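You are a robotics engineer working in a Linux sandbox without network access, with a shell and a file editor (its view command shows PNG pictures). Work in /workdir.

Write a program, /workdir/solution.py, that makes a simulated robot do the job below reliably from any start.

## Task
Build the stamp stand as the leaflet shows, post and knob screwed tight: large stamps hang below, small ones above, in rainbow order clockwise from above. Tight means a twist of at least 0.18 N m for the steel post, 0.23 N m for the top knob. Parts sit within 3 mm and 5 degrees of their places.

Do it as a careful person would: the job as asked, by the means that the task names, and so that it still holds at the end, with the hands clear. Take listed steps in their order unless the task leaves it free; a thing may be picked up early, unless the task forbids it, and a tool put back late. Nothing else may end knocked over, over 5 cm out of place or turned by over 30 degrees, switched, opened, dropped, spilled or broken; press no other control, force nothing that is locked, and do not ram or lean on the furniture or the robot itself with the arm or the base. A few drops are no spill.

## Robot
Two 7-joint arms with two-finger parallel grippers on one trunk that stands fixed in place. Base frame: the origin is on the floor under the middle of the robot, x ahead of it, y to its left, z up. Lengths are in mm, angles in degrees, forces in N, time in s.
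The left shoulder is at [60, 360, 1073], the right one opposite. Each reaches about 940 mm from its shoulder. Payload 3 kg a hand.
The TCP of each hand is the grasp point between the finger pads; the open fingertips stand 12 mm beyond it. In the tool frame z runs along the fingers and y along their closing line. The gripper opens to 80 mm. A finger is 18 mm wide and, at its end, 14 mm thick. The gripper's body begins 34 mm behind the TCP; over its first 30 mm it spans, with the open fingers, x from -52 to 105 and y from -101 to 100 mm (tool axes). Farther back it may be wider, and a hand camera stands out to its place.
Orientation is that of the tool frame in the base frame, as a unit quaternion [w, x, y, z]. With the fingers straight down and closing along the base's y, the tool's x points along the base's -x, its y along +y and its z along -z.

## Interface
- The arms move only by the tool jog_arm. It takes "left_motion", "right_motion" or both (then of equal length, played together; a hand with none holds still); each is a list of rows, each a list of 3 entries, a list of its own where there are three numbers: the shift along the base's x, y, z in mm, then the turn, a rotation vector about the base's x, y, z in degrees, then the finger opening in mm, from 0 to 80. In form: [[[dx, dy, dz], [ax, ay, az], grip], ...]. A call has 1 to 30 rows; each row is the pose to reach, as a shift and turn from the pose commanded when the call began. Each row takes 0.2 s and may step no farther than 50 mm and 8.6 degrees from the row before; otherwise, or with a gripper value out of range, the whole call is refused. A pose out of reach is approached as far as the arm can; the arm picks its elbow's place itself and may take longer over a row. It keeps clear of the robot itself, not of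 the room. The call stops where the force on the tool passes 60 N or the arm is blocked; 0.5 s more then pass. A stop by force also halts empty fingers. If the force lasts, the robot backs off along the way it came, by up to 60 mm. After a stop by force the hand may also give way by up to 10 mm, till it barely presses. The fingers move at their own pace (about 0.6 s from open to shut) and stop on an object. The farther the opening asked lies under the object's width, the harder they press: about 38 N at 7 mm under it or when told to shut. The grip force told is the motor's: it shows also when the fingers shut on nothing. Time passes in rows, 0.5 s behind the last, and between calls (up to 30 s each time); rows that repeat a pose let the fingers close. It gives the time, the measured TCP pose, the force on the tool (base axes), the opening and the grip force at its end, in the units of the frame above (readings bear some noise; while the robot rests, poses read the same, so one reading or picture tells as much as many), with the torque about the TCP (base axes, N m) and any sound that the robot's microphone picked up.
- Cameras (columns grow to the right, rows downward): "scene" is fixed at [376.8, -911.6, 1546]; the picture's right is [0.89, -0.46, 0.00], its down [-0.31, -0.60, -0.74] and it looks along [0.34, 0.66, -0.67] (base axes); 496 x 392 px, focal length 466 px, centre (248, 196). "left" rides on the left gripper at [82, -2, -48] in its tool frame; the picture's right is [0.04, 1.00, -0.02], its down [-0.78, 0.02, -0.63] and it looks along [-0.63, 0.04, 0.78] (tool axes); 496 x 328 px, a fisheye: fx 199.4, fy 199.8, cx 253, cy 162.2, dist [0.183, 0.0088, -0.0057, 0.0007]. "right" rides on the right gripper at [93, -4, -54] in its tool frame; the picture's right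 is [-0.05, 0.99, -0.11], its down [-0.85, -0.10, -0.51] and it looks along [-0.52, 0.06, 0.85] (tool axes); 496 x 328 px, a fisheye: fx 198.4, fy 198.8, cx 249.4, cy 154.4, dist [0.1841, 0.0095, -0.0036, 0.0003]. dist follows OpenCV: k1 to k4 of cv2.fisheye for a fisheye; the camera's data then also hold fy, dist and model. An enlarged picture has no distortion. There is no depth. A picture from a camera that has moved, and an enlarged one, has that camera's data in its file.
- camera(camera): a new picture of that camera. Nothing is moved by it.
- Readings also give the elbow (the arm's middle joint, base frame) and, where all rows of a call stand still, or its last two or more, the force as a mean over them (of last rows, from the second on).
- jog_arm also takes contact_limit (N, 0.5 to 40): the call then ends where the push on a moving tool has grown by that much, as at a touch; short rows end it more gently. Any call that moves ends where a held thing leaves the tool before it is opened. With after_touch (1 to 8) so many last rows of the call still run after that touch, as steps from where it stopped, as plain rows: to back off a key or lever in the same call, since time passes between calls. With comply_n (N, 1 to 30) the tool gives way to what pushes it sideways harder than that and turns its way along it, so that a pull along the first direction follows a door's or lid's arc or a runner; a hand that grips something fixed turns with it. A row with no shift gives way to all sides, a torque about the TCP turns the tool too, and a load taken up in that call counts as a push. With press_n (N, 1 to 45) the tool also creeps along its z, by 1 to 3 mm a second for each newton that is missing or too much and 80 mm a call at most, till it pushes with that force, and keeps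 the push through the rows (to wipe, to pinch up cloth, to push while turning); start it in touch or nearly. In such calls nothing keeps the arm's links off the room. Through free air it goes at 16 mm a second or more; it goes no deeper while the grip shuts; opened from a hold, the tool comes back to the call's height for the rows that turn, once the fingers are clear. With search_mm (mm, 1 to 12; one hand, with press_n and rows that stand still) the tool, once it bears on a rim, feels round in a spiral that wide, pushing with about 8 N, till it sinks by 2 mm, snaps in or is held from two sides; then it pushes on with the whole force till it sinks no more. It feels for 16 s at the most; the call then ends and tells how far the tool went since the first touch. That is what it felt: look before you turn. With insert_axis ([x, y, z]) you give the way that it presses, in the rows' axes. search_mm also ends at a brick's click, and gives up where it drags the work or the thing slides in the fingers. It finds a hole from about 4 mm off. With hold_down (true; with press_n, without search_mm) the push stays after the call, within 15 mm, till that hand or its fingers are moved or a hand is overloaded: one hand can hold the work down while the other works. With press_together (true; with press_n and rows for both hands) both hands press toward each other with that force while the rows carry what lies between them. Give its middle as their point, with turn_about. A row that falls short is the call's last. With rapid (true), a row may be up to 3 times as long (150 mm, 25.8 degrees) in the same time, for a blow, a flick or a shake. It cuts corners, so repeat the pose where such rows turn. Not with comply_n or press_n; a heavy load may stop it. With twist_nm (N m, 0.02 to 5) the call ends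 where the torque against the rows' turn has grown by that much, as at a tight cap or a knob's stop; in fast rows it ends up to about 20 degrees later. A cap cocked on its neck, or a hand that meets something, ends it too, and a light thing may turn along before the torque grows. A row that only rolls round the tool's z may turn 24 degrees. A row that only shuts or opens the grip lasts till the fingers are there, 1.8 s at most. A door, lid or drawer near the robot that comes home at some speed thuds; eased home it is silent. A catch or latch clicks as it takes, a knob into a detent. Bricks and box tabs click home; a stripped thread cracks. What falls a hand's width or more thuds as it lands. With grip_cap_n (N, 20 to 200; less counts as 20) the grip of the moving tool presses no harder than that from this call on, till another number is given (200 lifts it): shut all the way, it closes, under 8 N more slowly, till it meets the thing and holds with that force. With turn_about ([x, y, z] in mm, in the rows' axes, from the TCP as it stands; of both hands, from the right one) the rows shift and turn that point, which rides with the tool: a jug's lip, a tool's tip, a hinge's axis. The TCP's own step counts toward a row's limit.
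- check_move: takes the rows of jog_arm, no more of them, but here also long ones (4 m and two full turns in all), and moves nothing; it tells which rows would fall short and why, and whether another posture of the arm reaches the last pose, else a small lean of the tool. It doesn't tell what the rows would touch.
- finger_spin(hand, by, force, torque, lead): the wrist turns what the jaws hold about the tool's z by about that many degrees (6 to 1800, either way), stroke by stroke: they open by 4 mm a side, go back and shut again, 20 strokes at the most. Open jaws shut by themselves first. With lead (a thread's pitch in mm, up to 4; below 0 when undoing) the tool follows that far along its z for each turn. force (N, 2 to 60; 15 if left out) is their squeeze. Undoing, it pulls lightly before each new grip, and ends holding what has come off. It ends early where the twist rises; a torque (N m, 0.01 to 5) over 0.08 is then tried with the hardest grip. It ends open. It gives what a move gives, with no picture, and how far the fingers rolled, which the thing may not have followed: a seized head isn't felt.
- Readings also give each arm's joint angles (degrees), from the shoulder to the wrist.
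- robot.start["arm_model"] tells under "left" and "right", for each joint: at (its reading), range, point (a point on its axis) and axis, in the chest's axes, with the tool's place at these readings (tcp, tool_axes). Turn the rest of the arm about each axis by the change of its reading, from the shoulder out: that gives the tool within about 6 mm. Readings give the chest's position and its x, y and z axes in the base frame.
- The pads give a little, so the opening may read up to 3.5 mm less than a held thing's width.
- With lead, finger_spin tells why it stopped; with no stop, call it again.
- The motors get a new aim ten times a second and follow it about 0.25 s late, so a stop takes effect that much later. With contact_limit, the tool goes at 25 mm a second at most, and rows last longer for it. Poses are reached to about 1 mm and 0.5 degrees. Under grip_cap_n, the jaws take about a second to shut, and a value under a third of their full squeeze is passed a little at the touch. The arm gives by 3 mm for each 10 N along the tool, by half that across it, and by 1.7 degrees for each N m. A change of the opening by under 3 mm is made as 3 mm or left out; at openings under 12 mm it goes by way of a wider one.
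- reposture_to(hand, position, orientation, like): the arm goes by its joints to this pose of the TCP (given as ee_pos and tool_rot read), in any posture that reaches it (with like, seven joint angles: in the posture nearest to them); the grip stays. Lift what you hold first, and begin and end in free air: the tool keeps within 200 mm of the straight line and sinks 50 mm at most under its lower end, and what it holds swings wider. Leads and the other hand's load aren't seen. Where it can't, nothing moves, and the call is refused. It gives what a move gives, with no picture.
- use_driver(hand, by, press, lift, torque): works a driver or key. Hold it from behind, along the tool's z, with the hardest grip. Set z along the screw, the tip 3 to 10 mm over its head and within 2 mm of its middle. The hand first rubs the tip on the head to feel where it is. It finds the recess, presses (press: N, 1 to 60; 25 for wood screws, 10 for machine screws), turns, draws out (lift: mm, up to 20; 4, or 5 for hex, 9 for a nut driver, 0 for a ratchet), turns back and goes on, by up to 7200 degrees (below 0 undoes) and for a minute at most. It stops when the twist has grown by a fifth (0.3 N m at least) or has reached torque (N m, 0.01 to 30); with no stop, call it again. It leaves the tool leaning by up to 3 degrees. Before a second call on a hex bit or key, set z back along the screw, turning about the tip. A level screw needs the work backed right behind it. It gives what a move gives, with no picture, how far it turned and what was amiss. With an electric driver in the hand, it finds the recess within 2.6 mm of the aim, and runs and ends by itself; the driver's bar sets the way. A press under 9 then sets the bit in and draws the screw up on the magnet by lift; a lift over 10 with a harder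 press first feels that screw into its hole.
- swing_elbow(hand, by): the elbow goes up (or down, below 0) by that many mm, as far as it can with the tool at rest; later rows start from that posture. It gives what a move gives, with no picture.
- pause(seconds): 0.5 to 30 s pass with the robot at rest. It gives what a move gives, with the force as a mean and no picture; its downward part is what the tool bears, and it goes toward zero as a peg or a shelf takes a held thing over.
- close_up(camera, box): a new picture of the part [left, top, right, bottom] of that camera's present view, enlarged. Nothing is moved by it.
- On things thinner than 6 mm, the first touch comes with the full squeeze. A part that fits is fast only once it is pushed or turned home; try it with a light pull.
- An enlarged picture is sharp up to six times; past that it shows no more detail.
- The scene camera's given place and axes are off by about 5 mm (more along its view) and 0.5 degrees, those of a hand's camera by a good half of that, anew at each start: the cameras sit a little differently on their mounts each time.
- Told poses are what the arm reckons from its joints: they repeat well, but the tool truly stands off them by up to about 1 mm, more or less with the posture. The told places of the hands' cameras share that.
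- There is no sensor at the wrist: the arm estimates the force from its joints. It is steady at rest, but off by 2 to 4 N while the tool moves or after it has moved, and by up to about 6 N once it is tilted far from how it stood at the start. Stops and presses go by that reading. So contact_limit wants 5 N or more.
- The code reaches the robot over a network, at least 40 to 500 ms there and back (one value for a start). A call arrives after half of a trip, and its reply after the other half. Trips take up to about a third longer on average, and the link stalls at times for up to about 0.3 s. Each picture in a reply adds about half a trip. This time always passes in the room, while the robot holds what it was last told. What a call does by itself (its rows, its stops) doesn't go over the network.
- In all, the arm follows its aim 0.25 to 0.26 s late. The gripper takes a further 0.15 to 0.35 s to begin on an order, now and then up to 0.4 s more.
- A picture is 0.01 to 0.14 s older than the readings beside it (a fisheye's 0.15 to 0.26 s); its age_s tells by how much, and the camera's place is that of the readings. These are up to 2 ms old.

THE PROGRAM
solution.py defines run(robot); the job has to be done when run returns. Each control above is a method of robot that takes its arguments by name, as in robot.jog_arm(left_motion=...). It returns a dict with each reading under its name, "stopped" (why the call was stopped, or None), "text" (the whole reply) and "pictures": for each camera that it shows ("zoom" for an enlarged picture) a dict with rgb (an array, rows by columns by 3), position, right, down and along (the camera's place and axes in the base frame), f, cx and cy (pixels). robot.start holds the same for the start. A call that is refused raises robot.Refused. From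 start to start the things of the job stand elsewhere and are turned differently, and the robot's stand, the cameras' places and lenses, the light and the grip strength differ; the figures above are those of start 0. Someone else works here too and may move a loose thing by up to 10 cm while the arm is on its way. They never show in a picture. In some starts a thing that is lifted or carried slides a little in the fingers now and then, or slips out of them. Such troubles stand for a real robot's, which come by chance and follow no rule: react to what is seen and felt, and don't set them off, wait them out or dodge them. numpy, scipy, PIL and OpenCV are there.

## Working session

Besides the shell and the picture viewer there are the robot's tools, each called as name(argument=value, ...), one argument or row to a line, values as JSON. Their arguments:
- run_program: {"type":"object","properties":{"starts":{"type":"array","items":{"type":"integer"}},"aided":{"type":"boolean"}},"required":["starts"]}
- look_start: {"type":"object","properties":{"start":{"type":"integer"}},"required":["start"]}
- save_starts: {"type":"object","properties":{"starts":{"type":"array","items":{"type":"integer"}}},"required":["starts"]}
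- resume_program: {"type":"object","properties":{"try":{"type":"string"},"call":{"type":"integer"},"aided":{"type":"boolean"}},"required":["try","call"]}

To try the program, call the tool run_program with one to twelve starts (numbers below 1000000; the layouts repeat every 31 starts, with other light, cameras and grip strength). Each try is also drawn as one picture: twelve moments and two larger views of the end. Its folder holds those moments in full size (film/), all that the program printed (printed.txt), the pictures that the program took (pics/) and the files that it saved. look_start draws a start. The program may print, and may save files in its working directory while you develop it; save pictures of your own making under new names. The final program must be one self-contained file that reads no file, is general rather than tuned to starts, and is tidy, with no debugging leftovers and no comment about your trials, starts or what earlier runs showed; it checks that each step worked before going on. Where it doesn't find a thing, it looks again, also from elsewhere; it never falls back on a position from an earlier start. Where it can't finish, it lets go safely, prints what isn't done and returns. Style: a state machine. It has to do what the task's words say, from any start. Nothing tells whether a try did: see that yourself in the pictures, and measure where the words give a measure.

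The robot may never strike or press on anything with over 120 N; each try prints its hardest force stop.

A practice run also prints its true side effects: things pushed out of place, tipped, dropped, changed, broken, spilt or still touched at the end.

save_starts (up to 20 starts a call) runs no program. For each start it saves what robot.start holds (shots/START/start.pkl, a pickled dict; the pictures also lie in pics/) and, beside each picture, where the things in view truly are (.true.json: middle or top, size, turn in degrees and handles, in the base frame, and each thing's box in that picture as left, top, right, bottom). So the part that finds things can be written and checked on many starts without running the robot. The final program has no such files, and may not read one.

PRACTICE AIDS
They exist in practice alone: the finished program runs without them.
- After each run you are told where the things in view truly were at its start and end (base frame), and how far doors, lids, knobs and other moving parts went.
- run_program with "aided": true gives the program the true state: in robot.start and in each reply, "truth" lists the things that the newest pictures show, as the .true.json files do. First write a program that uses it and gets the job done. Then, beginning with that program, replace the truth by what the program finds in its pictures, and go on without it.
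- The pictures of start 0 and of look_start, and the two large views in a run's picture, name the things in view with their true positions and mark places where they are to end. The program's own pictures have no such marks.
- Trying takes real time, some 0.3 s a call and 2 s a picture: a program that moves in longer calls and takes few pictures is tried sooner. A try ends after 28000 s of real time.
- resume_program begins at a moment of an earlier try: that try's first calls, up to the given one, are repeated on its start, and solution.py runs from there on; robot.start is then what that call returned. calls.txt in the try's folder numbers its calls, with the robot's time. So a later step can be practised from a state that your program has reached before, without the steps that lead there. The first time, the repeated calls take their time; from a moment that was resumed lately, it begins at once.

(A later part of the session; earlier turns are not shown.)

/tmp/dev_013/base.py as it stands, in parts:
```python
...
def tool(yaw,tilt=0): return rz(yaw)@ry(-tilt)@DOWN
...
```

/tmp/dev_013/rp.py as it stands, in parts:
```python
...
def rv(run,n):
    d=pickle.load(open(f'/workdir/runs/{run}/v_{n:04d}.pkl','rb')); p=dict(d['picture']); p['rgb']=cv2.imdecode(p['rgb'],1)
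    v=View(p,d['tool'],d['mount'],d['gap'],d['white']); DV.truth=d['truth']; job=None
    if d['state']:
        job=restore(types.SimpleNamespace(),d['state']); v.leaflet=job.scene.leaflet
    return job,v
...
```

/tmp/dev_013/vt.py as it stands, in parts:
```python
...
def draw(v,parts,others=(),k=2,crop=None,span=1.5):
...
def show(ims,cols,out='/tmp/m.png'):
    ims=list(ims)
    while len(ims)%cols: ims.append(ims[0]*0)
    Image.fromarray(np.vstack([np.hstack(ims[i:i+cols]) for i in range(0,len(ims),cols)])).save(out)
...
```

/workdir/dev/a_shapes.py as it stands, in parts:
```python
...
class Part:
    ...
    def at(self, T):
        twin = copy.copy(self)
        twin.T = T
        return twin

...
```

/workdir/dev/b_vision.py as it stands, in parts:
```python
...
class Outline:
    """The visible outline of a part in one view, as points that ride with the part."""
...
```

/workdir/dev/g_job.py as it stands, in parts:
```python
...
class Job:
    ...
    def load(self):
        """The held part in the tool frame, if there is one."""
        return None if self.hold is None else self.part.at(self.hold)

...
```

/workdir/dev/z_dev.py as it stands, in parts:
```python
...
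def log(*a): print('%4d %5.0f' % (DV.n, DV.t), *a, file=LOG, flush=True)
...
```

```bash
cd /workdir/dev && W=200 ./lg 037_start170 247 284 a | grep -v 'stand large\|placed'; cat d_arm.py
```

```text
 247 484 CHOOSE large green stamp right
 247 484 plan turn 0 (large red stamp,right,38,0,(1.9)) cpu 0.7
 247 484 FETCH large red stamp right
 249 489 . r 10 [668.3,-375.6,866.1] F [-2.1,0.2,2.3] Mz -0.07 gap 33.6 0.0 q [ 14 29 -23 133 -32 -22 33] 
 252 494 . r 8 (cl 10) [691.8,-376.3,836.8] F [-0.2,0.6,2.6] Mz 0.06 gap 33.6 0.0 q [ 13 36 -21 127 -31 -23 34] 
 255 498 . r 5 (cl 10) [706.7,-376.6,818.6] F [-0.3,0.9,2.6] Mz -0.03 gap 33.6 0.1 q [ 11 40 -19 123 -31 -22 34] 
 256 499 . r 1 [706.5,-376.7,818.7] F [-0.4,0.7,2.7] Mz -0.02 gap 21.6 57.3 q [ 11 40 -19 123 -31 -22 34] 
 257 501 . r 5 [706.4,-377,859] F [-1.1,0.5,0.6] Mz -0.11 gap 21.6 56.9 q [ 8 33 -17 125 -34 -18 34] 
 257 501 DELIVER large red stamp right
 257 501 HANG large red stamp right
 259 507 . r 21 [817.4,-67.8,908.9] F [0.1,-1.1,0.4] Mz -0.18 gap 21.6 57.1 q [-17 76 64 59 -27 58 -71] 
 261 508 hold large red stamp 0.18 tcp shift [ 3. -0.2 -1.1] rot [-0. -5.6 -0. ] err [ 0.7 -1.9 2.7] tilt 2 yaw 36.0
 261 508 way None
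 261 508 DELIVER large red stamp right
 261 508 SET_DOWN large red stamp right
 263 514 ! r 19 [701.4,9,891.5] F [-5.6,-0.4,4.8] Mz 0.05 gap 21.2 56.8 q [ 17 39 15 96 -46 28 66] stopped in row 19: the force on the tool passed its limit at 67 N (the readin stops so far: 1,the har
 264 516 ! r 6 [727.4,-0.9,876.9] F [-0.5,1.6,3.6] Mz -0.21 gap 21.2 57.1 q [ 6 46 26 92 -41 28 31] stops so far: 1,the hardest at 67 N
 264 516 TROUBLE Bump(the right arm met something on its way)
 264 516 RECOVER large red stamp right
 266 518 hold large red stamp 0.07 tcp shift [ 0. -0. -0.] rot [0. 0. 0.] err [ 23.9 10. -16.3] tilt 73 yaw -55.0
 266 518 CHOOSE large red stamp right
 266 518 DELIVER large red stamp right
 267 518 CHECK right hand would fall short: row 13,14 (row 13: the arm would meet the other arm; short by 9.0 mm and 1.0 degrees; no clear posture reaches the last pose from here; it does with the too
 269 523 ! r 11 [450,-0.4,1169.4] F [0.9,-1.1,1.7] Mz -0.14 gap 21.2 57.0 q [ 0 -22 40 129 9 47 12] stops so far: 1,the hardest at 67 N
 270 525 ! r 0 (hand,right) (position,[450,-0.4,1169.4]) (orientation,[0,0,1,0]) (like,[42.70084408830514,-38,0,145,0,72,42.70084408830514]) [449.7,-0.4,1168.6] F [0.5,-0.4,-0.3] Mz -0.15 gap 21.2 57.
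 271 525 CHECK right hand would fall short: row 8,9 (row 8: the arm would meet the other arm; short by 28.0 mm and 7.0 degrees; no clear posture reaches the last pose from here; it does with the tool 
 271 525 SET_DOWN large red stamp right
 273 530 ! r 11 [624.1,29,946.3] F [-8.5,-2.2,-0.5] Mz -0.2 gap 21.2 56.9 q [ 44 26 -7 108 -32 34 74] stopped in row 10: the force on the tool passed its limit at 86 N (the readin stops so far: 2,the 
 274 531 ! r 5 [597.4,22.9,969.9] F [1.4,-0.5,0.9] Mz -0.08 gap 21.2 57.3 q [ 41 20 -3 111 -25 38 65] stops so far: 2,the hardest at 86 N
 274 531 TROUBLE Bump(the right arm met something on its way)
 274 531 RECOVER large red stamp right
 276 533 hold large red stamp 0.09 tcp shift [ 0. -0. -0.] rot [0. 0. 0.] err [ 27.1 -4.8 -29.2] tilt 93 yaw -101.0
 276 533 LOST large yellow stamp 0.15 False [594.7 -51.1 751.5] [0. 0. 1.] err [17.7 5.9 1.3] tilt 0 yaw -112.0
 276 533 LOST small green stamp 0.09 False [582.3 19.1 751.5] [0. 0. 1.] err [ 39.3 -12.9 1.3] tilt 0 yaw 150.0
 276 533 LOST small blue stamp 0.31 False [ 726. -147.6 751.5] [0. 0. 1.] err [1. 1.4 1.3] tilt 0 yaw 152.0
 276 533 FOUND large yellow stamp 0.38 True [576.6 -55.7 751.5] [0. 0. 1.] err [-0.4 1.3 1.3] tilt 0 yaw -112.0
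 276 533 FOUND small green stamp 0.22 True [542.3 33.1 751.5] [0. 0. 1.] err [-0.7 1.1 1.3] tilt 0 yaw 150.0
 276 533 CHOOSE large red stamp right
 276 533 DELIVER large red stamp right
 277 533 CHECK right hand would fall short: row 11,12 (row 11: the arm would meet the other arm; short by 12.0 mm and 2.0 degrees; no clear posture reaches the last pose from here; it does with the to
 279 539 ! r 7 [450.2,22.3,1170] F [0,-0.1,1.9] Mz -0.11 gap 21.2 57.0 q [ 46 -9 4 118 -20 63 66] stops so far: 2,the hardest at 86 N
 280 541 ! r 0 (hand,right) (position,[450.2,22.3,1170]) (orientation,[0,0,1,0]) (like,[44.43640450458326,-38,0,145,0,72,44.43640450458326]) [449.8,22.4,1169.8] F [-0.3,0.7,0] Mz -0.21 gap 21.2 57.1 q
 281 541 CHECK right hand would fall short: row 8,9 (row 8: the arm would meet the other arm; short by 28.0 mm and 8.0 degrees; no clear posture reaches the last pose from here; it does with the tool 
 281 541 SET_DOWN large red stamp right
 283 544 ! r 10 [601,6.1,938.5] F [-3.3,0.3,4] Mz -0.01 gap 21.2 56.9 q [ 41 20 -7 120 -22 19 46] stopped in row 9: the force on the tool passed its limit at 141 N (the readin stops so far: 3,the hard
 284 546 ! r 7 [573.1,9,980.1] F [0.9,-0.1,-0.3] Mz -0.21 gap 21.2 56.9 q [ 40 14 -4 120 -16 29 42] stops so far: 3,the hardest at 141 N
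 284 546 TROUBLE Bump(the right arm met something on its way)
 284 546 RECOVER large red stamp right


# ---------------------------------------------------------------- the arms

DOWN = np.diag([-1.0, 1.0, -1.0])
WRIST_BACK, WRIST_ASIDE, LIMB_LENGTH, LIMB_RADIUS = 207.0, 88.0, 362.0, 60.0
FOREARM_BALLS = ((0, 0), (0, 75), (70, 0), (70, 60), (140, 20), (210, 0), (280, 0))  # from the wrist: toward the elbow, to the left
LEAST_STRETCH, EASY_STRETCH, MOST_STRETCH = 260.0, 695.0, 714.0
ROLL_RANGE = {"left": (-185.0, 95.0), "right": (-95.0, 185.0)}
USUAL_POSTURE = (-38.0, 0.0, 145.0, 0.0, 72.0)
ROW_MM, ROW_DEGREES, MOST_ROWS, FULL_OPENING = 42.0, 8.0, 30, 80.0
WIDE_BOX = (95.0, 0.0, 405.0, 260.0)


class Trouble(Exception):
    """A move or a check didn't go as planned."""


class NoWay(Trouble):
    """A move wasn't made, since there is no clear way within reach."""


class Bump(Trouble):
    """A move through what should have been free air met something."""


def tool_axes(yaw, tilt=0.0):
    """Fingers down, the camera looking toward `yaw`, the fingertips tilted that way by `tilt`."""
    return turn(Z * yaw) @ turn(-Y * tilt) @ DOWN


def eased(rows, ramp=3):
    """Shares of a way, row by row, that take about `rows` rows at full speed and begin and end gently."""
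    if rows <= 0:
        return np.ones(1)
    for count in itertools.count(1):
        k = np.arange(1, count + 1)
        speeds = np.minimum(np.minimum(k, k[::-1]) / ramp, 1)
        if speeds.sum() >= rows:
            return np.cumsum(speeds) / speeds.sum()


class Arm:
    """One arm with its gripper and its camera."""

    def __init__(self, robot, hand, readings):
        self.robot, self.hand, self.readings = robot, hand, readings
        self.side = 1 if hand == "left" else -1
        self.shoulder = np.array(readings["chest position"]) + [60.0, 360.0 * self.side, 0.0]
        self.lens = robot.start["pictures"][hand]
        self.mount = inverse(self.T) @ camera_pose(self.lens)
        self.white = None
        self.opening, self.lost_hold = self.gap, False

    @property
    def T(self):
        w, *vector = self.readings[f"{self.hand}_tool_rot"]
        return pose(self.readings[f"{self.hand}_ee_pos"], Rotation.from_quat([*vector, w]).as_matrix())

    @property
    def gap(self):
        return self.readings[f"{self.hand}_finger_gap"]

    @property
    def pressed(self):
        """Whether the hand is pushed by more than a part's weight and the reading's own error."""
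        return norm(np.array(self.readings[f"{self.hand}_ft_force"])) > 12

    @property
    def twisted(self):
        return abs(self.readings[f"{self.hand}_joint angles"][2]) > 70

    def azimuth(self, point):
        return bearing(point - self.shoulder)

    def attitude(self, T):
        """The tool's lean (a rotation vector) and its yaw, counted the way that the wrist can roll."""
        return swing(-Z, T[:3, 2]), self.azimuth(T[:3, 3]) + self.roll(T)

    def roll(self, T):
        """How far the tool's yaw is from the direction in which the arm reaches out."""
        middle = sum(ROLL_RANGE[self.hand]) / 2
        yaw = np.degrees(np.arctan2(-T[1, 0] - T[0, 1], T[1, 1] - T[0, 0]))
        return middle + wrap(yaw - self.azimuth(T[:3, 3]) - middle)

    def stretch(self, T):
        """The distance from the shoulder to the wrist."""
        flange = T[:3, 3] - WRIST_BACK * T[:3, 2] - self.shoulder
        along = flange @ T[:3, 2]
        return np.hypot(along, norm(flange - along * T[:3, 2]) - WRIST_ASIDE)

    def forearm(self, T, swivels):
        """The middles of balls that fill the wrist and the forearm, with the elbow swung from the top by each swivel."""
        axis = T[:3, 2]
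        flange = T[:3, 3] - WRIST_BACK * axis
        bend = np.sqrt(max(0.0, LIMB_LENGTH ** 2 - self.stretch(T) ** 2 / 4))
        elbow = 0.6 * self.shoulder + 0.4 * flange + bend * heading(swivels)[:, :2] @ [Z, heading(self.azimuth(flange) + 90)]
        aside = unit(elbow - flange - np.outer((elbow - flange) @ axis, axis))
        wrist = flange + WRIST_ASIDE * aside
        return wrist[:, None] + FOREARM_BALLS @ np.stack([unit(elbow - wrist), np.cross(axis, aside)], 1)

    def reaches(self, T, leeway=0.0):
        low, high = ROLL_RANGE[self.hand]
        return low - leeway <= self.roll(T) <= high + leeway and LEAST_STRETCH - leeway < self.stretch(T) < MOST_STRETCH + leeway / 4

    def way(self, start, end, step=ROW_MM, ramp=3):
        """The poses, row by row, of a straight move."""
        (lean, yaw), (end_lean, end_yaw) = self.attitude(start), self.attitude(end)
        shift = end[:3, 3] - start[:3, 3]
        turning = abs(end_yaw - yaw) + 0.6 * norm(end_lean - lean)
        shares = eased(max(norm(shift) / step, max(turning, 1.2 * norm(end_lean - lean)) / ROW_DEGREES), ramp)
        return [pose(start[:3, 3] + k * shift, turn(lean + k * (end_lean - lean)) @ tool_axes(yaw + k * (end_yaw - yaw)))
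                for k in shares]

    def rows(self, start, poses):
        """The poses as rows of a jog. Turns past half a circle go on the way that they began."""
        rows, vector = [], np.zeros(3)
        for T in poses:
            short = turn_vector(T[:3, :3] @ start[:3, :3].T)
            long = short - 360 * unit(short)
            vector = long if norm(long - vector) < norm(short - vector) else short
            rows.append([(T[:3, 3] - start[:3, 3]).tolist(), vector.tolist(), float(min(self.opening, FULL_OPENING))])
        return rows

    def call(self, control, **arguments):
        reply = getattr(self.robot, control)(**arguments)
        self.readings.update(reply)
        return reply

    def play(self, poses, **options):
        """Runs through the poses, one to a row. Returns why the move was stopped, if it was."""
        for first in range(0, len(poses), MOST_ROWS):
            rows = self.rows(poses[first - 1] if first else self.T, poses[first:first + MOST_ROWS])
            reply = self.call("jog_arm", **{f"{self.hand}_motion": rows}, **options)
            if reply["stopped"]:
                self.lost_hold |= "left the tool" in reply["stopped"]
                return reply["stopped"]
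        return None

    def through(self, stations, step=ROW_MM, ramp=2):
        stations = (self.T, *stations)
        return [T for a, b in zip(stations, stations[1:]) for T in self.way(a, b, step, ramp)]

    def can_go(self, *stations):
        """Whether the robot itself finds the way through the stations within reach."""
        poses = self.through(stations)
        poses = poses[::-int(np.ceil(len(poses) / MOST_ROWS))][::-1]
        return "every row is in reach" in self.robot.check_move(**{f"{self.hand}_motion": self.rows(self.T, poses)})["text"]

    def move(self, *stations, step=ROW_MM):
        """Goes through the stations in straight lines, through free air. If it meets something, it draws back."""
        start, goal, poses = self.T, stations[-1], self.through(stations, step)
        stopped = self.play(poses)
        if not (stopped or self.pressed or self.is_at(goal)) and self.is_at(goal, 12.0):
            stopped = self.play(self.through([goal], step))
        if self.lost_hold and stopped:
            raise Trouble(f"the {self.hand} hand lost its hold")
        if stopped or self.pressed and not self.is_at(goal):
            gaps = [norm((T - self.T)[:3, 3]) for T in poses]
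            behind = [T for T, gap in zip(poses[:np.argmin(gaps)], gaps) if gap > 30]
            self.play(self.through([start, *behind][-1:], 10.0))
            raise Bump(f"the {self.hand} arm met something on its way")
        if not self.is_at(goal):
            raise Trouble(f"the {self.hand} arm fell short")

    def creep(self, *stations, step=5.0, limit=10.0):
        """Goes slowly through the stations. Returns whether it was stopped by a touch on the way."""
        stopped = self.play(self.through(stations, step, ramp=1), contact_limit=limit)
        if self.lost_hold:
            raise Trouble(f"the {self.hand} hand lost its hold")
        return bool(stopped)

    def is_at(self, T, tolerance=4.0):
        return norm(self.T[:3, 3] - T[:3, 3]) < tolerance and norm(turn_vector(self.T[:3, :3] @ T[:3, :3].T)) < tolerance

    def unwind(self):
        """Brings the arm back into its usual posture, with the fingers down. It needs free air all round."""
        position = self.T[:3, 3]
        orientation = np.roll(Rotation.from_matrix(tool_axes(0.0)).as_quat(), 1)
        with contextlib.suppress(self.robot.Refused):
            self.call("reposture_to", hand=self.hand, position=position.tolist(), orientation=orientation.tolist(),
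                      like=[float(self.azimuth(position)), *USUAL_POSTURE, float(self.azimuth(position))])

    def grip(self, opening):
        self.opening = opening
        self.play([self.T])
        self.lost_hold = False

    def picture(self, box=WIDE_BOX):
        return self.robot.close_up(camera=self.hand, box=[float(edge) for edge in box])["pictures"]["zoom"]

    def box_around(self, point, radius):
        """The part of the fisheye picture that shows a ball of this radius."""
        centre = apply(inverse(self.T @ self.mount), point)
        across = unit(np.cross(Y, centre))
        rim = centre + radius * np.array([across, -across, np.cross(unit(centre), across), np.cross(across, unit(centre))])
        angle = np.radians(angle_between(rim, Z))[:, None]
        spread = angle * (1 + sum(k * angle ** (2 * n + 2) for n, k in enumerate(self.lens["dist"])))
        pixels = [self.lens["cx"], self.lens["cy"]] + self.lens["f"] * spread * unit(rim[:, :2])
        size = np.array(self.lens["rgb"].shape[1::-1])
        return np.r_[np.clip(pixels.min(0), 0, size - 60), np.clip(pixels.max(0), 60, size)]

    def look(self, point=None, radius=None):
        """An enlarged view of the ball round a point, or a wide view."""
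        self.call("pause", seconds=0.5)
        picture = self.picture() if point is None else self.picture(self.box_around(point, radius))
        if self.white is None:
            self.white = white_of(picture)
        return View(picture, self.T, self.mount, self.gap, self.white)
```

```bash
cd /workdir/dev && W=200 ./lg 037_start170 240 277 a | grep 'stand '; cat rp.py; cat > /tmp/p.py <<'E'
import pickle,glob
for n in (247,251,254,261,266,276,286):
    T=pickle.load(open('/workdir/runs/037_start170/v_%04d.pkl'%n,'rb'))['truth']; print(n,[(T[k]['centre'],T[k]['yaw'],T[k]['tilt']) for k in ('stamp stand foot','large red stamp')])
E
python3 /tmp/p.py; sed -n '258,266p' ../runs/037_start170/calls.txt
```

```text
 247 484 stand large disc True 0.94 el 0.53 moved [-0.3 0. -0.2] 0.1 err [1.2 1.5 1.6] tilt 0 yaw -106.0 dyaw 0.9
 261 508 stand large disc False 0.45 el 0.33 moved [0. 0. 0.] 0.0 err [1.2 1.5 1.6] tilt 0 yaw -106.0 dyaw 0.9
 261 508 stand large disc False 0.42 el 0.33 moved [0. 0. 0.] 3.0 err [1.2 1.5 1.6] tilt 0 yaw -106.0 dyaw 0.9
 261 508 stand large disc False 0.27 el 0.33 moved [ 232.7 -458.2 0. ] 30.0 err [1.2 1.5 1.6] tilt 0 yaw -106.0 dyaw 0.9
 261 508 stand large disc True 0.62 el 0.08 moved [-0.5 -5.2 -2.5] 0.6 err [-117.3 626.5 -0.9] tilt 0 yaw -106.0 dyaw 28.5
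 266 518 stand large disc False 0.00 el 0.09 moved [0. 0. 0.] 30.0 err [-30.3 566.5 -0.9] tilt 0 yaw -172.0 dyaw -25.5
 266 518 stand large disc False 0.40 el 0.09 moved [-36.3 596.8 0. ] 1.5 err [-30.3 566.5 -0.9] tilt 0 yaw -172.0 dyaw -25.5
 266 518 stand large disc False 0.14 el 0.09 moved [-272.8 231.3 0. ] 1.5 err [-30.3 566.5 -0.9] tilt 0 yaw -172.0 dyaw -25.5
 266 518 stand large disc False 0.18 el 0.09 moved [-69.9 625.1 0. ] 43.5 err [-30.3 566.5 -0.9] tilt 0 yaw -172.0 dyaw -25.5
 266 518 stand large disc False 0.07 el 0.09 moved [-133.6 472.2 0. ] -94.5 err [-30.3 566.5 -0.9] tilt 0 yaw -172.0 dyaw -25.5
 266 518 stand large disc False 0.35 el 0.09 moved [-210.1 433.9 0. ] 15.0 err [-30.3 566.5 -0.9] tilt 0 yaw -172.0 dyaw -25.5
 276 533 stand large disc False 0.00 el 0.27 moved [0. 0. 0.] 30.0 err [-30.3 567.5 -0.9] tilt 0 yaw -172.0 dyaw -25.5
 276 533 stand large disc False 0.14 el 0.27 moved [-14.8 553.8 0. ] 16.5 err [-30.3 567.5 -0.9] tilt 0 yaw -172.0 dyaw -25.5
 276 533 stand large disc False 0.09 el 0.27 moved [-265.6 303. 0. ] 18.0 err [-30.3 567.5 -0.9] tilt 0 yaw -172.0 dyaw -25.5
 276 533 stand large disc False 0.00 el 0.27 moved [-466.3 224.1 0. ] 4.5 err [-30.3 567.5 -0.9] tilt 0 yaw -172.0 dyaw -25.5
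 276 533 stand large disc False 0.12 el 0.27 moved [-57.2 625.1 0. ] -1.5 err [-30.3 567.5 -0.9] tilt 0 yaw -172.0 dyaw -25.5
 276 533 stand large disc False 0.17 el 0.27 moved [-82.7 510.4 0. ] -6.0 err [-30.3 567.5 -0.9] tilt 0 yaw -172.0 dyaw -25.5
 276 533 stand large disc False 0.12 el 0.27 moved [-12.5 555. 0. ] 16.5 err [-30.3 567.5 -0.9] tilt 0 yaw -172.0 dyaw -25.5
"""replay of logged views"""
exec(open('/workdir/dev/vt.py').read().replace('__file__','"/workdir/dev/vt.py"'))
import types
_z=open('/workdir/dev/z_dev.py').read()
DV=types.SimpleNamespace(n=0,truth={})
exec(_z[_z.index('def plain'):_z.index('class Spy')]); exec(_z[_z.index('def tname'):_z.index('def patch')])
def rv(run,n):
    d=pickle.load(open(f'/workdir/runs/{run}/v_{n:04d}.pkl','rb')); p=dict(d['picture']); p['rgb']=cv2.imdecode(p['rgb'],1)
    v=View(p,d['tool'],d['mount'],d['gap'],d['white']); DV.truth=d['truth']; job=None
    if d['state']:
        job=restore(types.SimpleNamespace(),d['state']); v.leaflet=job.scene.leaflet
    return job,v
def rs(run,n): return restore(types.SimpleNamespace(),pickle.load(open(f'/workdir/runs/{run}/st_{n:04d}.pkl','rb')))
def lines(run,word): return [(int(l.split()[0]),l.rstrip()) for l in open(f'/workdir/runs/{run}/log.txt') if word in l and l.split()[0].isdigit()]
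def runs(pat): return sorted(os.path.basename(p) for p in glob.glob('/workdir/runs/'+pat))
def near(run,n): return max(int(f[-8:-4]) for f in glob.glob(f'/workdir/runs/{run}/v_*.pkl') if int(f[-8:-4])<=n)
247 [([709.0, -42.0, 805.0], -83.0, 0), ([707.0, -377.0, 786.0], -55.0, 0)]
251 [([709.0, -42.0, 805.0], -83.0, 0), ([707.0, -377.0, 786.0], -55.0, 0)]
254 [([709.0, -42.0, 805.0], -83.0, 0), ([707.0, -377.0, 786.0], -55.0, 0)]
261 [([709.0, -42.0, 805.0], -83.0, 0), ([817.0, -66.0, 874.0], 36.0, 2)]
266 [([620.0, 18.0, 805.0], -149.0, 0), ([696.0, -15.0, 862.0], -55.0, 73)]
276 [([620.0, 18.0, 805.0], -149.0, 0), ([561.0, 28.0, 968.0], -101.0, 93)]
286 [([620.0, 18.0, 805.0], -149.0, 0), ([537.0, 4.0, 979.0], -87.0, 95)]
258 501.7 s check_move
259 506.8 s jog_arm
260 508.2 s pause
261 508.6 s close_up
262 509.6 s check_move
263 514.2 s jog_arm
264 516.3 s jog_arm
265 517.7 s pause
266 518.0 s close_up
```

```bash
cd /workdir/dev && python3 chk.py '037_*' | cut -c1-130;  W=190 ./lg 037_start190 548 582 a | grep -v 'CHECK'
```

```text
037_start165 1.4 1.7 2.2 1.6 1.4 2.2 | 0.6 0.4 1.5 1.7 1.1 0.6 tiers 1 foot moves []
037_start166 0.6 1.3 1.6 1.4 1.3 0.8 | 2.2 1.2 0.5 1.5 1.1 1.4 tiers -1 foot moves [(77, 16)]
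037_start167 0.7 0.4 1.0 1.1 2.7 2.0 | 1.3 1.4 1.1 1.7 0.6 1.1 tiers -1 foot moves []
037_start168 1.1 0.4 1.2 1.7 2.4 2.1 | 1.7 1.6 1.2 1.9 1.5 0.6 tiers -1 foot moves []
037_start169 2.3 1.5 2.2 1.7 1.5 0.8 | 0.4 0.9 1.0 1.0 0.6 1.3 tiers 1 foot moves []
037_start170 38.3/86 347.9 141.8 61.8 62.8 215.8 | 213.8 481.1 424.8 632.9 360.9 171.2 tiers -158 foot moves [(266, 107)]
037_start186 1.3 1.4 0.2 0.7 1.5 0.2 | 0.6 0.9 0.6 0.5 1.5 0.5 tiers 0 foot moves []
037_start187 0.8 1.4 1.7 0.9 0.4 1.4 | 1.1 1.2 0.7 1.1 1.3 0.4 tiers 0 foot moves []
037_start188 1.3 70.3/96 216.3 1.3 294.8/96 260.4 | 163.3 380.5 581.2/90 432.7 445.2 556.9 tiers 170 foot moves []
037_start189 1.7 0.6 1.0 2.0 1.4 1.0 | 0.5 0.9 1.1 0.5 1.4 0.4 tiers 0 foot moves []
037_start190 1.0 1.3 1.5 1.7 1.7 1.7 | 1.3 0.5 0.9 1.0 0.5 0.9 tiers 1 foot moves []
037_start191 1.1 1.2 0.6 1.1 1.2 1.9 | 0.5 1.8 1.7 0.5 1.5 1.7 tiers 0 foot moves [(236, 6)]
 549 1115 . r 18 [503.9,-343.3,876.1] F [1.5,1.1,0] Mz -0.01 gap 35.0 0.0 q [-12 3 14 150 16 24 -76] 
 551 1116 stand foot True 0.88 el 0.58 moved [0. 0. 0.] 0.0 err [ 0.7 -1. -0.9] tilt 0 yaw -97.0
 552 1120 . r 8 (cl 10) [506,-342.3,841.1] F [0.1,0.3,1.1] Mz 0.05 gap 35.0 0.0 q [-12 10 14 150 16 18 -76] 
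 555 1123 . r 5 (cl 10) [508,-338.9,816.3] F [0.9,0.9,2.2] Mz 0.14 gap 35.0 0.2 q [-11 14 14 149 16 14 -76] 
 556 1125 . r 1 [507.9,-338.9,816.6] F [0.4,1.3,1.9] Mz 0.11 gap 24.1 38.1 q [-11 14 14 149 16 14 -76] 
 557 1127 . r 5 [507.6,-338.6,856.8] F [-1,-1.5,0.2] Mz -0.17 gap 24.1 37.3 q [-11 7 14 150 15 20 -75] 
 557 1127 DELIVER small red stamp right
 557 1127 HANG small red stamp right
 559 1132 . r 21 [606.9,-232,1010.7] F [-0.4,-1,0.7] Mz -0.07 gap 24.1 37.3 q [ -5 9 17 116 4 60 -131] 
 561 1134 hold small red stamp 0.22 tcp shift [0.8 0.3 0.4] rot [-0. -1.5 -0. ] err [ 1.1 -0.4 -0.7] tilt 0 yaw -2.0
 561 1134 stand small disc True 0.60 el 0.51 moved [-0.3 -1.8 1.4] 7.0 err [ 0.4 -1.8 -0.9] tilt 0 yaw -109.0 dyaw 7.9
 561 1134 way None
 561 1134 DELIVER small red stamp right
 561 1134 HANG small red stamp right
 563 1137 . r 3 [609.2,-221.3,1012.5] F [-2.1,0.7,0.6] Mz -0.11 gap 24.1 38.0 q [ -4 10 18 115 2 61 -135] 
 565 1138 hold small red stamp 0.26 tcp shift [-0.1 0. -0.1] rot [-0. 0.2 -0. ] err [ 0.9 -1.3 -0.8] tilt 2 yaw 5.0
 565 1138 stand small disc False 0.29 el 0.52 moved [0. 0. 0.] 0.0 err [ 0.4 -1.8 -0.9] tilt 0 yaw -109.0 dyaw 7.9
 565 1138 stand foot True 0.93 el 0.85 moved [0. 0. 0.] 0.0 err [ 0.4 -2.8 0.5] tilt 0 yaw -97.0
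 565 1138 way [array([ 609.4,-221.7,1012.6]),array([ 609.4,-221.7,969.6]),array([ 563.8,-212.7,969.6]),array([ 563.8,-212.7,957.6])]
 566 1143 . r 13 (cl 10) [592.8,-218.5,969.9] F [-1.2,-0.3,0.9] Mz -0.05 gap 24.1 37.9 q [ -4 10 18 121 2 54 -135] 
 567 1145 ! r 11 (cl 8) [584.5,-220.5,969.7] F [-0.2,0.2,2] Mz -0.02 gap 24.1 36.8 q [ -4 9 18 123 2 53 -135] stopped in row 5: force; the 
 567 1145 TROUBLE Trouble("the small red stamp didnt slide into its slot")
 567 1145 RECOVER small red stamp right
 568 1148 . r 9 [609.2,-221.4,1012.4] F [-1.3,0.7,-1.4] Mz -0.08 gap 24.1 38.6 q [ -4 10 18 115 2 61 -136] 
 570 1149 hold small red stamp 0.24 tcp shift [-0.1 0. 0.2] rot [ 0. 0.2 -0. ] err [ 0.8 -0.4 -0.3] tilt 2 yaw 5.0
 570 1149 stand small disc False 0.27 el 0.52 moved [0. 0. 0.] 0.0 err [ 0.4 -1.8 -0.9] tilt 0 yaw -109.0 dyaw 7.9
 570 1149 stand foot True 0.93 el 0.85 moved [0. 0. 0.] 0.0 err [ 0.4 -2.8 0.5] tilt 0 yaw -97.0
 570 1149 CHOOSE small red stamp right
 570 1149 DELIVER small red stamp right
 570 1149 HANG small red stamp right
 572 1152 . r 1 [609.1,-221.2,1013.3] F [-1.5,1.2,-1] Mz -0.08 gap 24.1 38.1 q [ -5 10 18 115 3 61 -136] 
 574 1153 hold small red stamp 0.25 tcp shift [-0. -0. 0.1] rot [ 0. 0. -0.] err [ 0.6 -0.9 -0.4] tilt 1 yaw 4.0
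 574 1153 stand small disc False 0.30 el 0.52 moved [0. 0. 0.] 0.0 err [ 0.4 -1.8 -0.9] tilt 0 yaw -109.0 dyaw 7.9
 574 1153 stand large disc True 0.93 el 0.76 moved [0. 0. 0.] 0.0 err [-0.3 -1.5 -0.5] tilt 0 yaw 11.0 dyaw 7.4
 574 1153 way [array([ 609.4,-221.7,1012.8]),array([ 609.4,-221.7,969.8]),array([ 563.9,-212.8,969.8]),array([ 563.9,-212.8,957.8])]
 575 1158 . r 13 (cl 10) [593.2,-219.1,969.4] F [0.1,0.7,0.8] Mz -0.09 gap 24.1 37.8 q [ -4 10 18 121 2 54 -135] 
 576 1160 ! r 11 (cl 8) [585.1,-219.7,970.2] F [-0.1,0.1,0.5] Mz -0.08 gap 23.8 37.7 q [ -4 9 18 123 2 53 -135] stopped in row 5: force; the 
 576 1160 TROUBLE Trouble("the small red stamp didnt slide into its slot")
 576 1160 RECOVER small red stamp right
 577 1162 . r 9 [608.6,-221.4,1013] F [-1,0.1,0.4] Mz -0.12 gap 23.8 38.0 q [ -5 10 18 115 3 61 -136] 
 579 1164 hold small red stamp 0.25 tcp shift [-0.7 0.3 1. ] rot [-0. 1.5 -0. ] err [-0.1 -0.1 -1.7] tilt 3 yaw 3.0
 579 1164 stand small disc False 0.38 el 0.52 moved [0. 0. 0.] 0.0 err [ 0.4 -1.8 -0.9] tilt 0 yaw -108.0 dyaw 6.9
 579 1164 stand large disc True 0.93 el 0.76 moved [0. 0. 0.] 0.0 err [-0.3 -1.5 -0.5] tilt 0 yaw 11.0 dyaw 7.4
 579 1164 CHOOSE small red stamp right
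 579 1164 DELIVER small red stamp right
 579 1164 SET_DOWN small red stamp right
 581 1171 . r 24 [491.7,-372.4,858.5] F [-1.4,0.2,0.8] Mz -0.15 gap 23.8 38.4 q [-14 4 13 154 16 16 -56] 
```

```bash
cd /workdir/dev && cat b_vision.py; grep -n 'def draw\|def show' -A12 vt.py | head -40
```

```text
# ---------------------------------------------------------------- pictures

RING = heading(np.arange(0.0, 360.0, 7.5))
WHITE = 160.0


def box_corners(low, high):
    return np.array(list(itertools.product(*zip(low, high))), float)


def finger_boxes(gap):
    """The fingers as boxes in the tool frame."""
    for side in (-1, 1):
        for half_width, inner, outer, back, front in ((9, 0, 14.5, -8, 12), (10, 8, 21, -17, -8), (10.5, 12, 27, -34, -17)):
            ys = sorted((side * (gap / 2 + inner), side * (gap / 2 + outer)))
            yield (-half_width, ys[0], back), (half_width, ys[1], front)


def camera_pose(picture):
    axes = np.column_stack([picture["right"], picture["down"], picture["along"]])
    return pose(picture["position"], Rotation.from_matrix(axes).as_matrix())


def sample(image, pixels, nearest=False):
    """The image's values at pixel positions, which may have any shape."""
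    flat = (pixels.reshape(-1, 2) - 0.5).astype(np.float32)
    grid = np.pad(flat, ((0, 512 - len(flat) % 512), (0, 0))).reshape(-1, 512, 2)
    values = cv2.remap(image, grid, None, cv2.INTER_NEAREST if nearest else cv2.INTER_LINEAR,
                       borderMode=cv2.BORDER_REPLICATE)
    return values.reshape((-1,) + image.shape[2:])[:len(flat)].reshape(pixels.shape[:-1] + image.shape[2:])


def white_of(picture):
    """The colour that a camera gives to the light surfaces in a picture."""
    pixels = cv2.blur(np.float32(picture["rgb"]), (5, 5))[::4, ::4].reshape(-1, 3)
    low, high = np.percentile(pixels.min(1), [85, 97])
    return np.median(pixels[(pixels.min(1) >= low) & (pixels.min(1) <= high)], 0)


class View:
    """An enlarged picture from a hand camera. `mount` is the camera's pose in the tool frame."""

    def __init__(self, picture, tool, mount, gap, white):
        self.tool, self.mount, self.gap, self.leaflet = tool, mount, gap, None
        self.focal, self.middle = picture["f"], np.array([picture["cx"], picture["cy"]])
        self.rgb = cv2.GaussianBlur(np.float32(picture["rgb"]), (0, 0), 0.6) * np.float32(WHITE / white)
        self.size = np.array(self.rgb.shape[1::-1])
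        hue, saturation, value = cv2.split(cv2.cvtColor(cv2.GaussianBlur(self.rgb, (0, 0), 0.7), cv2.COLOR_RGB2HSV))
        self.hue = wrap(hue - 130.0) + 130.0
        self.saturation = saturation * np.clip(value / 25 - 0.8, 0, 1)
        width = int(np.clip(self.focal / 9, 15, 90)) | 1
        ground = cv2.morphologyEx(cv2.medianBlur(value, 5), cv2.MORPH_CLOSE, np.ones((width, width)))
        grey = self.saturation < 0.3
        self.stuff = {
            "black": np.float32(grey & (value < 92)),
            "wood": np.float32((abs(self.hue - 34) < 18) & (self.saturation > 0.24) & (self.saturation < 0.66)),
            "steel": np.float32(grey * np.clip(5 * abs(1 - value / (ground + 1)) - 0.4, 0, 1) * np.clip(value / 40 - 1, 0.2, 1)),
        }
        self.free = self.unhidden_pixels()

    @property
    def T(self):
        return self.tool @ self.mount

    @property
    def eye(self):
        return self.T[:3, 3]

    def project(self, points, T=None):
        local = apply(inverse(self.T if T is None else T), points)
        return self.middle + self.focal * local[..., :2] / np.maximum(local[..., 2:], 1.0)

    def rays(self, pixels):
        flat = (pixels - self.middle) / self.focal
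        return np.concatenate([flat, np.ones_like(flat[..., :1])], -1) @ self.T[:3, :3].T

    def pixels_per_mm(self, point):
        return self.focal / np.maximum(apply(inverse(self.T), point)[..., 2], 1.0)

    def pins_down(self, point):
        """Whether the view is near or steep enough to tell how far away a thing on the desk is."""
        sight = self.eye - point
        return norm(sight) < max(200.0, 700.0 * unit(sight)[2])

    def shows(self, pixels, border=3):
        inside = ((pixels > border) & (pixels < self.size - border)).all(-1)
        return inside & (sample(self.free, pixels, nearest=True) > 0)

    def sees(self, points, border=3):
        """Whether the points are in the picture and hidden by neither the hand nor the leaflet."""
        seen = self.shows(self.project(points), border)
        if self.leaflet is not None:
            board = inverse(self.leaflet @ pose(rotation=turn(Y * LEAFLET_LEAN)))
            eye, points = apply(board, self.eye), apply(board, points)
            crossing = eye + (points - eye) * -eye[0] / np.maximum(points[..., :1] - eye[0], 1e-6)
            seen &= (points[..., 0] < 0) | (abs(crossing[..., 1]) > LEAFLET_WIDTH / 2 + 3) | (crossing[..., 2] > LEAFLET_LENGTH + 3)
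        return seen

    def tint(self, pixels, hues):
        """How vividly the pixels show a colour from this range of hues."""
        hue = sample(self.hue, pixels, nearest=True)
        return sample(self.saturation, pixels) * ((hue > hues[0]) & (hue < hues[1]))

    def likeness(self, pixels, material, hues):
        """How much the pixels look like the material, from 0 to about 1."""
        return 1.5 * self.tint(pixels, hues) if material == "paint" else sample(self.stuff[material], pixels)

    def fill(self, mask, points, value):
        hull = cv2.convexHull(np.clip(self.project(points), -5000, 5000).astype(np.int32))
        cv2.fillConvexPoly(mask, hull, value)

    def unhidden_pixels(self):
        """The pixels that aren't taken up by the hand itself."""
        mask = np.ones(self.rgb.shape[:2], np.uint8)
        for low, high in (*finger_boxes(self.gap), ((-22, -100, -50), (22, 100, -34))):
            self.fill(mask, apply(self.tool, box_corners(np.subtract(low, 1.2), np.add(high, 1.2))), 0)
        return mask


# ---------------------------------------------------------------- outlines

def ray_entry(eye, rays, radius, low, high):
    """How far along each ray a cylinder round the z axis begins; infinite for a miss."""
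    a = np.maximum((rays[:, :2] ** 2).sum(1), 1e-12)
    b = rays[:, :2] @ eye[:2]
    square = b * b - a * (eye[:2] @ eye[:2] - radius ** 2)
    root = np.sqrt(np.maximum(square, 0))
    ends = (np.array([[low], [high]]) - eye[2]) / np.where(abs(rays[:, 2]) < 1e-9, 1e-9, rays[:, 2])
    entry, leave = np.maximum((-b - root) / a, ends.min(0)), np.minimum((-b + root) / a, ends.max(0))
    return np.where((square > 0) & (entry < leave) & (leave > 0), entry, np.inf)


def piece_outline(part, index, view):
    """Points in space along the outline of one piece, and its outward normals in the picture."""
    profile = SHAPES[part.kind][index][1]
    if "disc" in part.kind and index == 0:
        points, normals = disc_outline(profile[0][0])
        eye = apply(inverse(part.T), view.eye) / part.scale
        averted = ((eye - points) * normals).sum(1) < 0
        points = apply(part.T, (points + np.outer(averted == (eye[2] > 0), Z * PLATE)) * part.scale)
        pixels = view.project(points)
        along = view.project(points + np.cross(normals, Z) @ part.T[:3, :3].T) - pixels
        outward = view.project(points + normals @ part.T[:3, :3].T) - pixels
    else:
        cloud = apply(part.T, np.concatenate([RING * r + Z * h for r, h in profile]) * part.scale)
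        flat = view.project(cloud)
        hull = cv2.convexHull(flat.astype(np.float32), returnPoints=False)[:, 0]
        hull = np.append(hull, hull[0])
        sides = np.diff(flat[hull], axis=0)
        run = np.append(0, np.cumsum(norm(sides)))
        count = int(np.clip(run[-1] / 4, 12, 20 + 1.5 * max(r for r, _ in profile) + profile[-1][1] - profile[0][1]))
        marks = (np.arange(count) + 0.5) * run[-1] / count
        points = np.column_stack([np.interp(marks, run, cloud[hull, k]) for k in range(3)])
        along = sides[np.clip(np.searchsorted(run, marks) - 1, 0, len(sides) - 1)]
        outward = view.project(points) - flat.mean(0)
    normals = unit(along[:, ::-1] * [1, -1])
    return points, normals * np.sign((normals * outward).sum(1))[:, None]


class Outline:
    """The visible outline of a part in one view, as points that ride with the part."""

    def __init__(self, part, view, others=()):
        self.part, self.view = part, view
        pieces = [piece_outline(part, index, view) for index in range(len(SHAPES[part.kind]))]
        points, normals = (np.concatenate(columns) for columns in zip(*pieces))
        owner = np.repeat(np.arange(len(pieces)), [len(p) for p, _ in pieces])
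        material = np.array([m for m, _ in SHAPES[part.kind]])[owner]
        pixels = view.project(points)
        depth = view.focal / view.pixels_per_mm(points)
        rays, eye = view.rays(pixels + normals), view.eye

        def unhidden(other):
            local_eye, local_rays, free = apply(inverse(other.T), eye), rays @ other.T[:3, :3], True
            for index, (stuff, *size) in enumerate(other.cylinders()):
                entry = ray_entry(local_eye, local_rays, *size)
                alike = (material == stuff) & (stuff != "paint" or other.colour == part.colour)
                hidden = (entry < depth) | (np.isfinite(entry) & alike)
                free = free & (~hidden | ((owner == index) & (other is part)))
            return free

        own = unhidden(part)
        keep = own & view.sees(points) & (depth > 20)
        for other in others:
            if str(other) != str(part) and keep.any() and overlap_in_view(part, other, eye):
                keep &= unhidden(other)
        self.share = keep.sum() / max(own.sum(), 1)
        self.local = apply(inverse(part.T), points[keep]) / part.scale
        self.normals, self.material, self.owner = normals[keep], material[keep], owner[keep]
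        self.edges, self.found = pixels[keep], np.zeros(keep.sum(), bool)

    def points(self):
        return apply(self.part.T, self.local * self.part.scale)

    def strength(self, pixels):
        """How much each pixel (last axes: outline point, xy) looks like the edge expected there."""
        view, normals = self.view, self.normals
        sideways = normals[:, ::-1] * [1, -1]
        inner, outer = (sum(sample(view.rgb, pixels + side * normals + k * sideways) for k in (-1.2, 0, 1.2)) / 3
                        for side in (-0.9, 0.9))
        step = norm(outer - inner)
        black, paint = self.material == "black", self.material == "paint"
        step[..., black] = ((outer - inner).sum(-1) / np.sqrt(3) * (inner.mean(-1) < 115))[..., black]
        if paint.any():
            within, beyond = (view.tint(pixels + side * normals, self.part.hues) for side in (-2.5, 2.5))
            step[..., paint] *= ((within > 0.27) & (within > beyond + 0.12))[..., paint]
        return np.maximum(step, 0)

    def find_edges(self, reach):
        """Looks for the picture's edge within `reach` mm of each outline point."""
        if not len(self.local):
            return
        reach = np.clip(reach * self.view.pixels_per_mm(self.part.centre), 2.0, 30.0)
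        offsets = np.arange(-np.ceil(reach) - 0.5, np.ceil(reach) + 0.6, 0.5)
        pixels = self.view.project(self.points())
        strength = self.strength(pixels + offsets[:, None, None] * self.normals)
        before, here, after = strength[:-2], strength[1:-1], strength[2:]
        peaks = (here >= before) & (here > after) & (here > 7)
        rating = peaks * np.sqrt(here) * np.exp(-0.5 * (offsets[1:-1, None] / reach) ** 2)
        best = rating.argmax(0), np.arange(len(pixels))
        bend = np.minimum(before[best] - 2 * here[best] + after[best], -1e-6)
        offset = offsets[1:-1][best[0]] + np.clip(0.25 * (before[best] - after[best]) / bend, -0.25, 0.25)
        self.edges, self.found = pixels + offset[:, None] * self.normals, peaks[best]

    def misses(self, points=None, camera=None):
        """The distances, in pixels, from the outline to the edges that were found."""
        pixels = self.view.project(self.points() if points is None else points, camera)
        return ((pixels - self.edges) * self.normals).sum(1)[self.found]

    def hits(self):
        """For each outline point, whether the picture has its edge right there."""
        hits = self.found.copy()
        hits[self.found] = abs(self.misses()) < max(1.0, 0.6 * self.view.pixels_per_mm(self.part.centre))
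        return hits

    def in_the_dark(self):
        """For each outline point, whether it is black or rubber against a dark ground, where no edge need show."""
        beyond = sample(self.view.rgb, self.view.project(self.points()) + 3 * self.normals)
        return ((self.material == "black") | (self.material == "wood") & (self.local[:, 2] < 2)) & (beyond.mean(-1) < 75)


def borne_out(outlines):
    """The share of the outlines that the pictures confirm."""
    hits, dark = (np.concatenate(column) for column in zip(*((o.hits(), o.in_the_dark()) for o in outlines)))
    return float(hits.sum() / (len(hits) - 0.7 * (dark & ~hits).sum()))


def overlap_in_view(a, b, eye):
    spread = sum(np.degrees(np.arcsin(min(1.0, np.hypot(p.radius, p.height / 2) / norm(p.centre - eye)))) for p in (a, b))
    return angle_between(a.centre - eye, b.centre - eye) < spread


def robust_step(misses, spreads, tolerance, so_far):
    """The change of parameters that best removes the misses; `spreads` weigh against large changes."""
    base = misses(np.zeros(len(spreads)))
    slopes = np.column_stack([(misses(0.01 * e) - base) / 0.01 for e in np.eye(len(spreads))])
    prior, change = np.diag(1 / np.square(spreads)), np.zeros(len(spreads))
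    for width in (3 * tolerance, 2 * tolerance, tolerance, tolerance, tolerance):
        weighted = slopes.T / (1 + ((base + slopes @ change) / width) ** 2) ** 2
        change = -np.linalg.solve(weighted @ slopes + prior, weighted @ base + prior @ so_far)
    return change


def slide(direction):
    return np.r_[direction, 0, 0, 0, 0]


def pivot(axis):
    return np.r_[0, 0, 0, axis, 0]


GROW = np.r_[0, 0, 0, 0, 0, 0, 0.01]
ON_DESK = (slide(X), slide(Y))


def fit(parts, views, freedoms=ON_DESK, others=(), reach=4.0):
    """Moves the parts, as one body and in the given ways, onto their edges in the views.

    Returns the share of the visible outline that the pictures bear out, or 0 if little is visible.
    """
    freedoms, total = np.array(freedoms), np.zeros(len(freedoms))
    for span in [r for r in (reach, reach * 0.7, reach * 0.45, reach * 0.25) if r > 1.2] + [1.2, 0.8]:
        outlines = [Outline(part, view, (*parts, *others)) for part in parts for view in views]
        outlines = [o for o in outlines if len(o.local) > 5]
        if sum(o.share for o in outlines) < 0.2:
            parts[0].score = 0.0
            return 0.0
        for outline in outlines:
            outline.find_edges(span)
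        if not len(freedoms):
            break
        centre, base = parts[0].centre, parts[0].origin

        def moved(points, change):
            step = change @ freedoms
            return (base + (points - base) * (1 + step[6]) - centre) @ turn(step[3:6]).T + centre + step[:3]

        tolerance = max(0.6, 0.3 * span * np.mean([o.view.pixels_per_mm(centre) for o in outlines]))
        change = robust_step(lambda c: np.concatenate([o.misses(moved(o.points(), c)) for o in outlines]),
                             np.full(len(freedoms), 5.0), tolerance, total)
        total += change
        step = change @ freedoms
        for part in parts:
            part.T = pose(moved(part.origin, change), turn(step[3:6]) @ part.T[:3, :3])
            part.scale *= 1 + step[6]
    parts[0].score = borne_out(outlines)
    return parts[0].score


def fit_mount(part, views, others):
    """Fits a camera's place on its hand, together with the part that all the views show."""
    freedoms = np.array([slide(X), slide(Y), slide(Z), pivot(Z) * ("disc" in part.kind), GROW])
    spreads, total = np.r_[[10.0] * 5, [3.0] * 3, [0.3] * 3], np.zeros(11)
    for span in (9.0, 7.0, 5.0, 3.0, 2.0, 1.2, 0.8, 0.8):
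        outlines = [Outline(part, view, others) for view in views]
        for outline in outlines:
            outline.find_edges(span)

        def changed(change):
            step = change[:5] @ freedoms
            return (turned(shifted(part.T, step[:3]), step[3:6]), part.scale * (1 + step[6]),
                    turned(shifted(views[0].mount, change[5:8]), change[8:]))

        def misses(change):
            T, scale, mount = changed(change)
            return np.concatenate([o.misses(apply(T, o.local * scale), o.view.tool @ mount) for o in outlines])

        change = robust_step(misses, spreads, max(0.8, 0.6 * span), total)
        total += change
        part.T, part.scale, mount = changed(change)
        for view in views:
            view.mount = mount
    return borne_out(outlines)
29:def draw(v,parts,others=(),k=2,crop=None,span=1.5):
30-    im=cv2.resize(np.clip(v.rgb*1.4,0,255).astype('uint8'),None,fx=k,fy=k,interpolation=cv2.INTER_CUBIC)
31-    for p in parts:
32-        o=Outline(p,v,[*parts,*others])
33-        if not len(o.local): continue
34-        o.find_edges(span)
35-        for u,hit in zip(v.project(o.points()),o.hits()):
36-            cv2.circle(im,tuple(int(x) for x in (u*k-0.5)*16),16,(0,255,0) if hit else (255,0,255),-1,cv2.LINE_AA,4)
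37-    if crop:
38-        c=v.project(parts[0].centre)*k; im=cv2.getRectSubPix(im,(crop,crop),tuple(map(float,np.round(c))))
39-    return im[::-1,::-1]
40:def show(ims,cols,out='/tmp/m.png'):
41-    ims=list(ims)
42-    while len(ims)%cols: ims.append(ims[0]*0)
43-    Image.fromarray(np.vstack([np.hstack(ims[i:i+cols]) for i in range(0,len(ims),cols)])).save(out)
44-def calib(V,P,verbose=False,yawoff=30):
45-    out={}
46-    for h in HANDS:
47-        n={'stamp stand foot':'foot','large slotted disc':'large disc','small slotted disc':'small disc'}[V[f'cal_{h}0'].raw['target']]
48-        far={'foot':'far_f_'+h,'large disc':'far_ld','small disc':'far_sd'}[n]
49-        vs=[V[f'cal_{h}{i}'] for i in range(4)]+[V[far]]
50-        p=P[n].at(turned(P[n].T,Z*yawoff))
51-        sc=fit_mount(p,vs,[q for q in P.values() if q is not P[n]])
52-        for v in V.values():
```

```bash
cd /workdir/dev && cat > /tmp/p.py <<'E'
exec(open('/workdir/dev/rp.py').read())
ims=[]
for run,n in (('037_start190',561),('037_start170',261)):
    job,v=rv(run,n); sc=job.scene
    held=[job.part.at(v.tool@job.hold)]
    o=Outline(sc.lead,v,[*sc.known,*held]); print(o.share,len(o.local))
    im=draw(v,[sc.lead],[*sc.known,*held],k=1.3,span=0.8); ims.append(im)
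show(ims,2)
E
python3 /tmp/p.py; cat > /tmp/q.sh <<'E'
cat /workdir/runs/03[27]_*/log.txt | grep ' stand .* el ' | grep -v foot | awk '{s=$7; if(s<0.6) a[0]++; else if(s<0.7)a[1]++; else if(s<0.8)a[2]++; else a[3]++} END{for(i=0;i<4;i++)print i,a[i]}'
E
bash /tmp/q.sh
```

```text
0.4444444444444444 80
0.35555555555555557 64
0 153
1 8
2 25
3 1007
```

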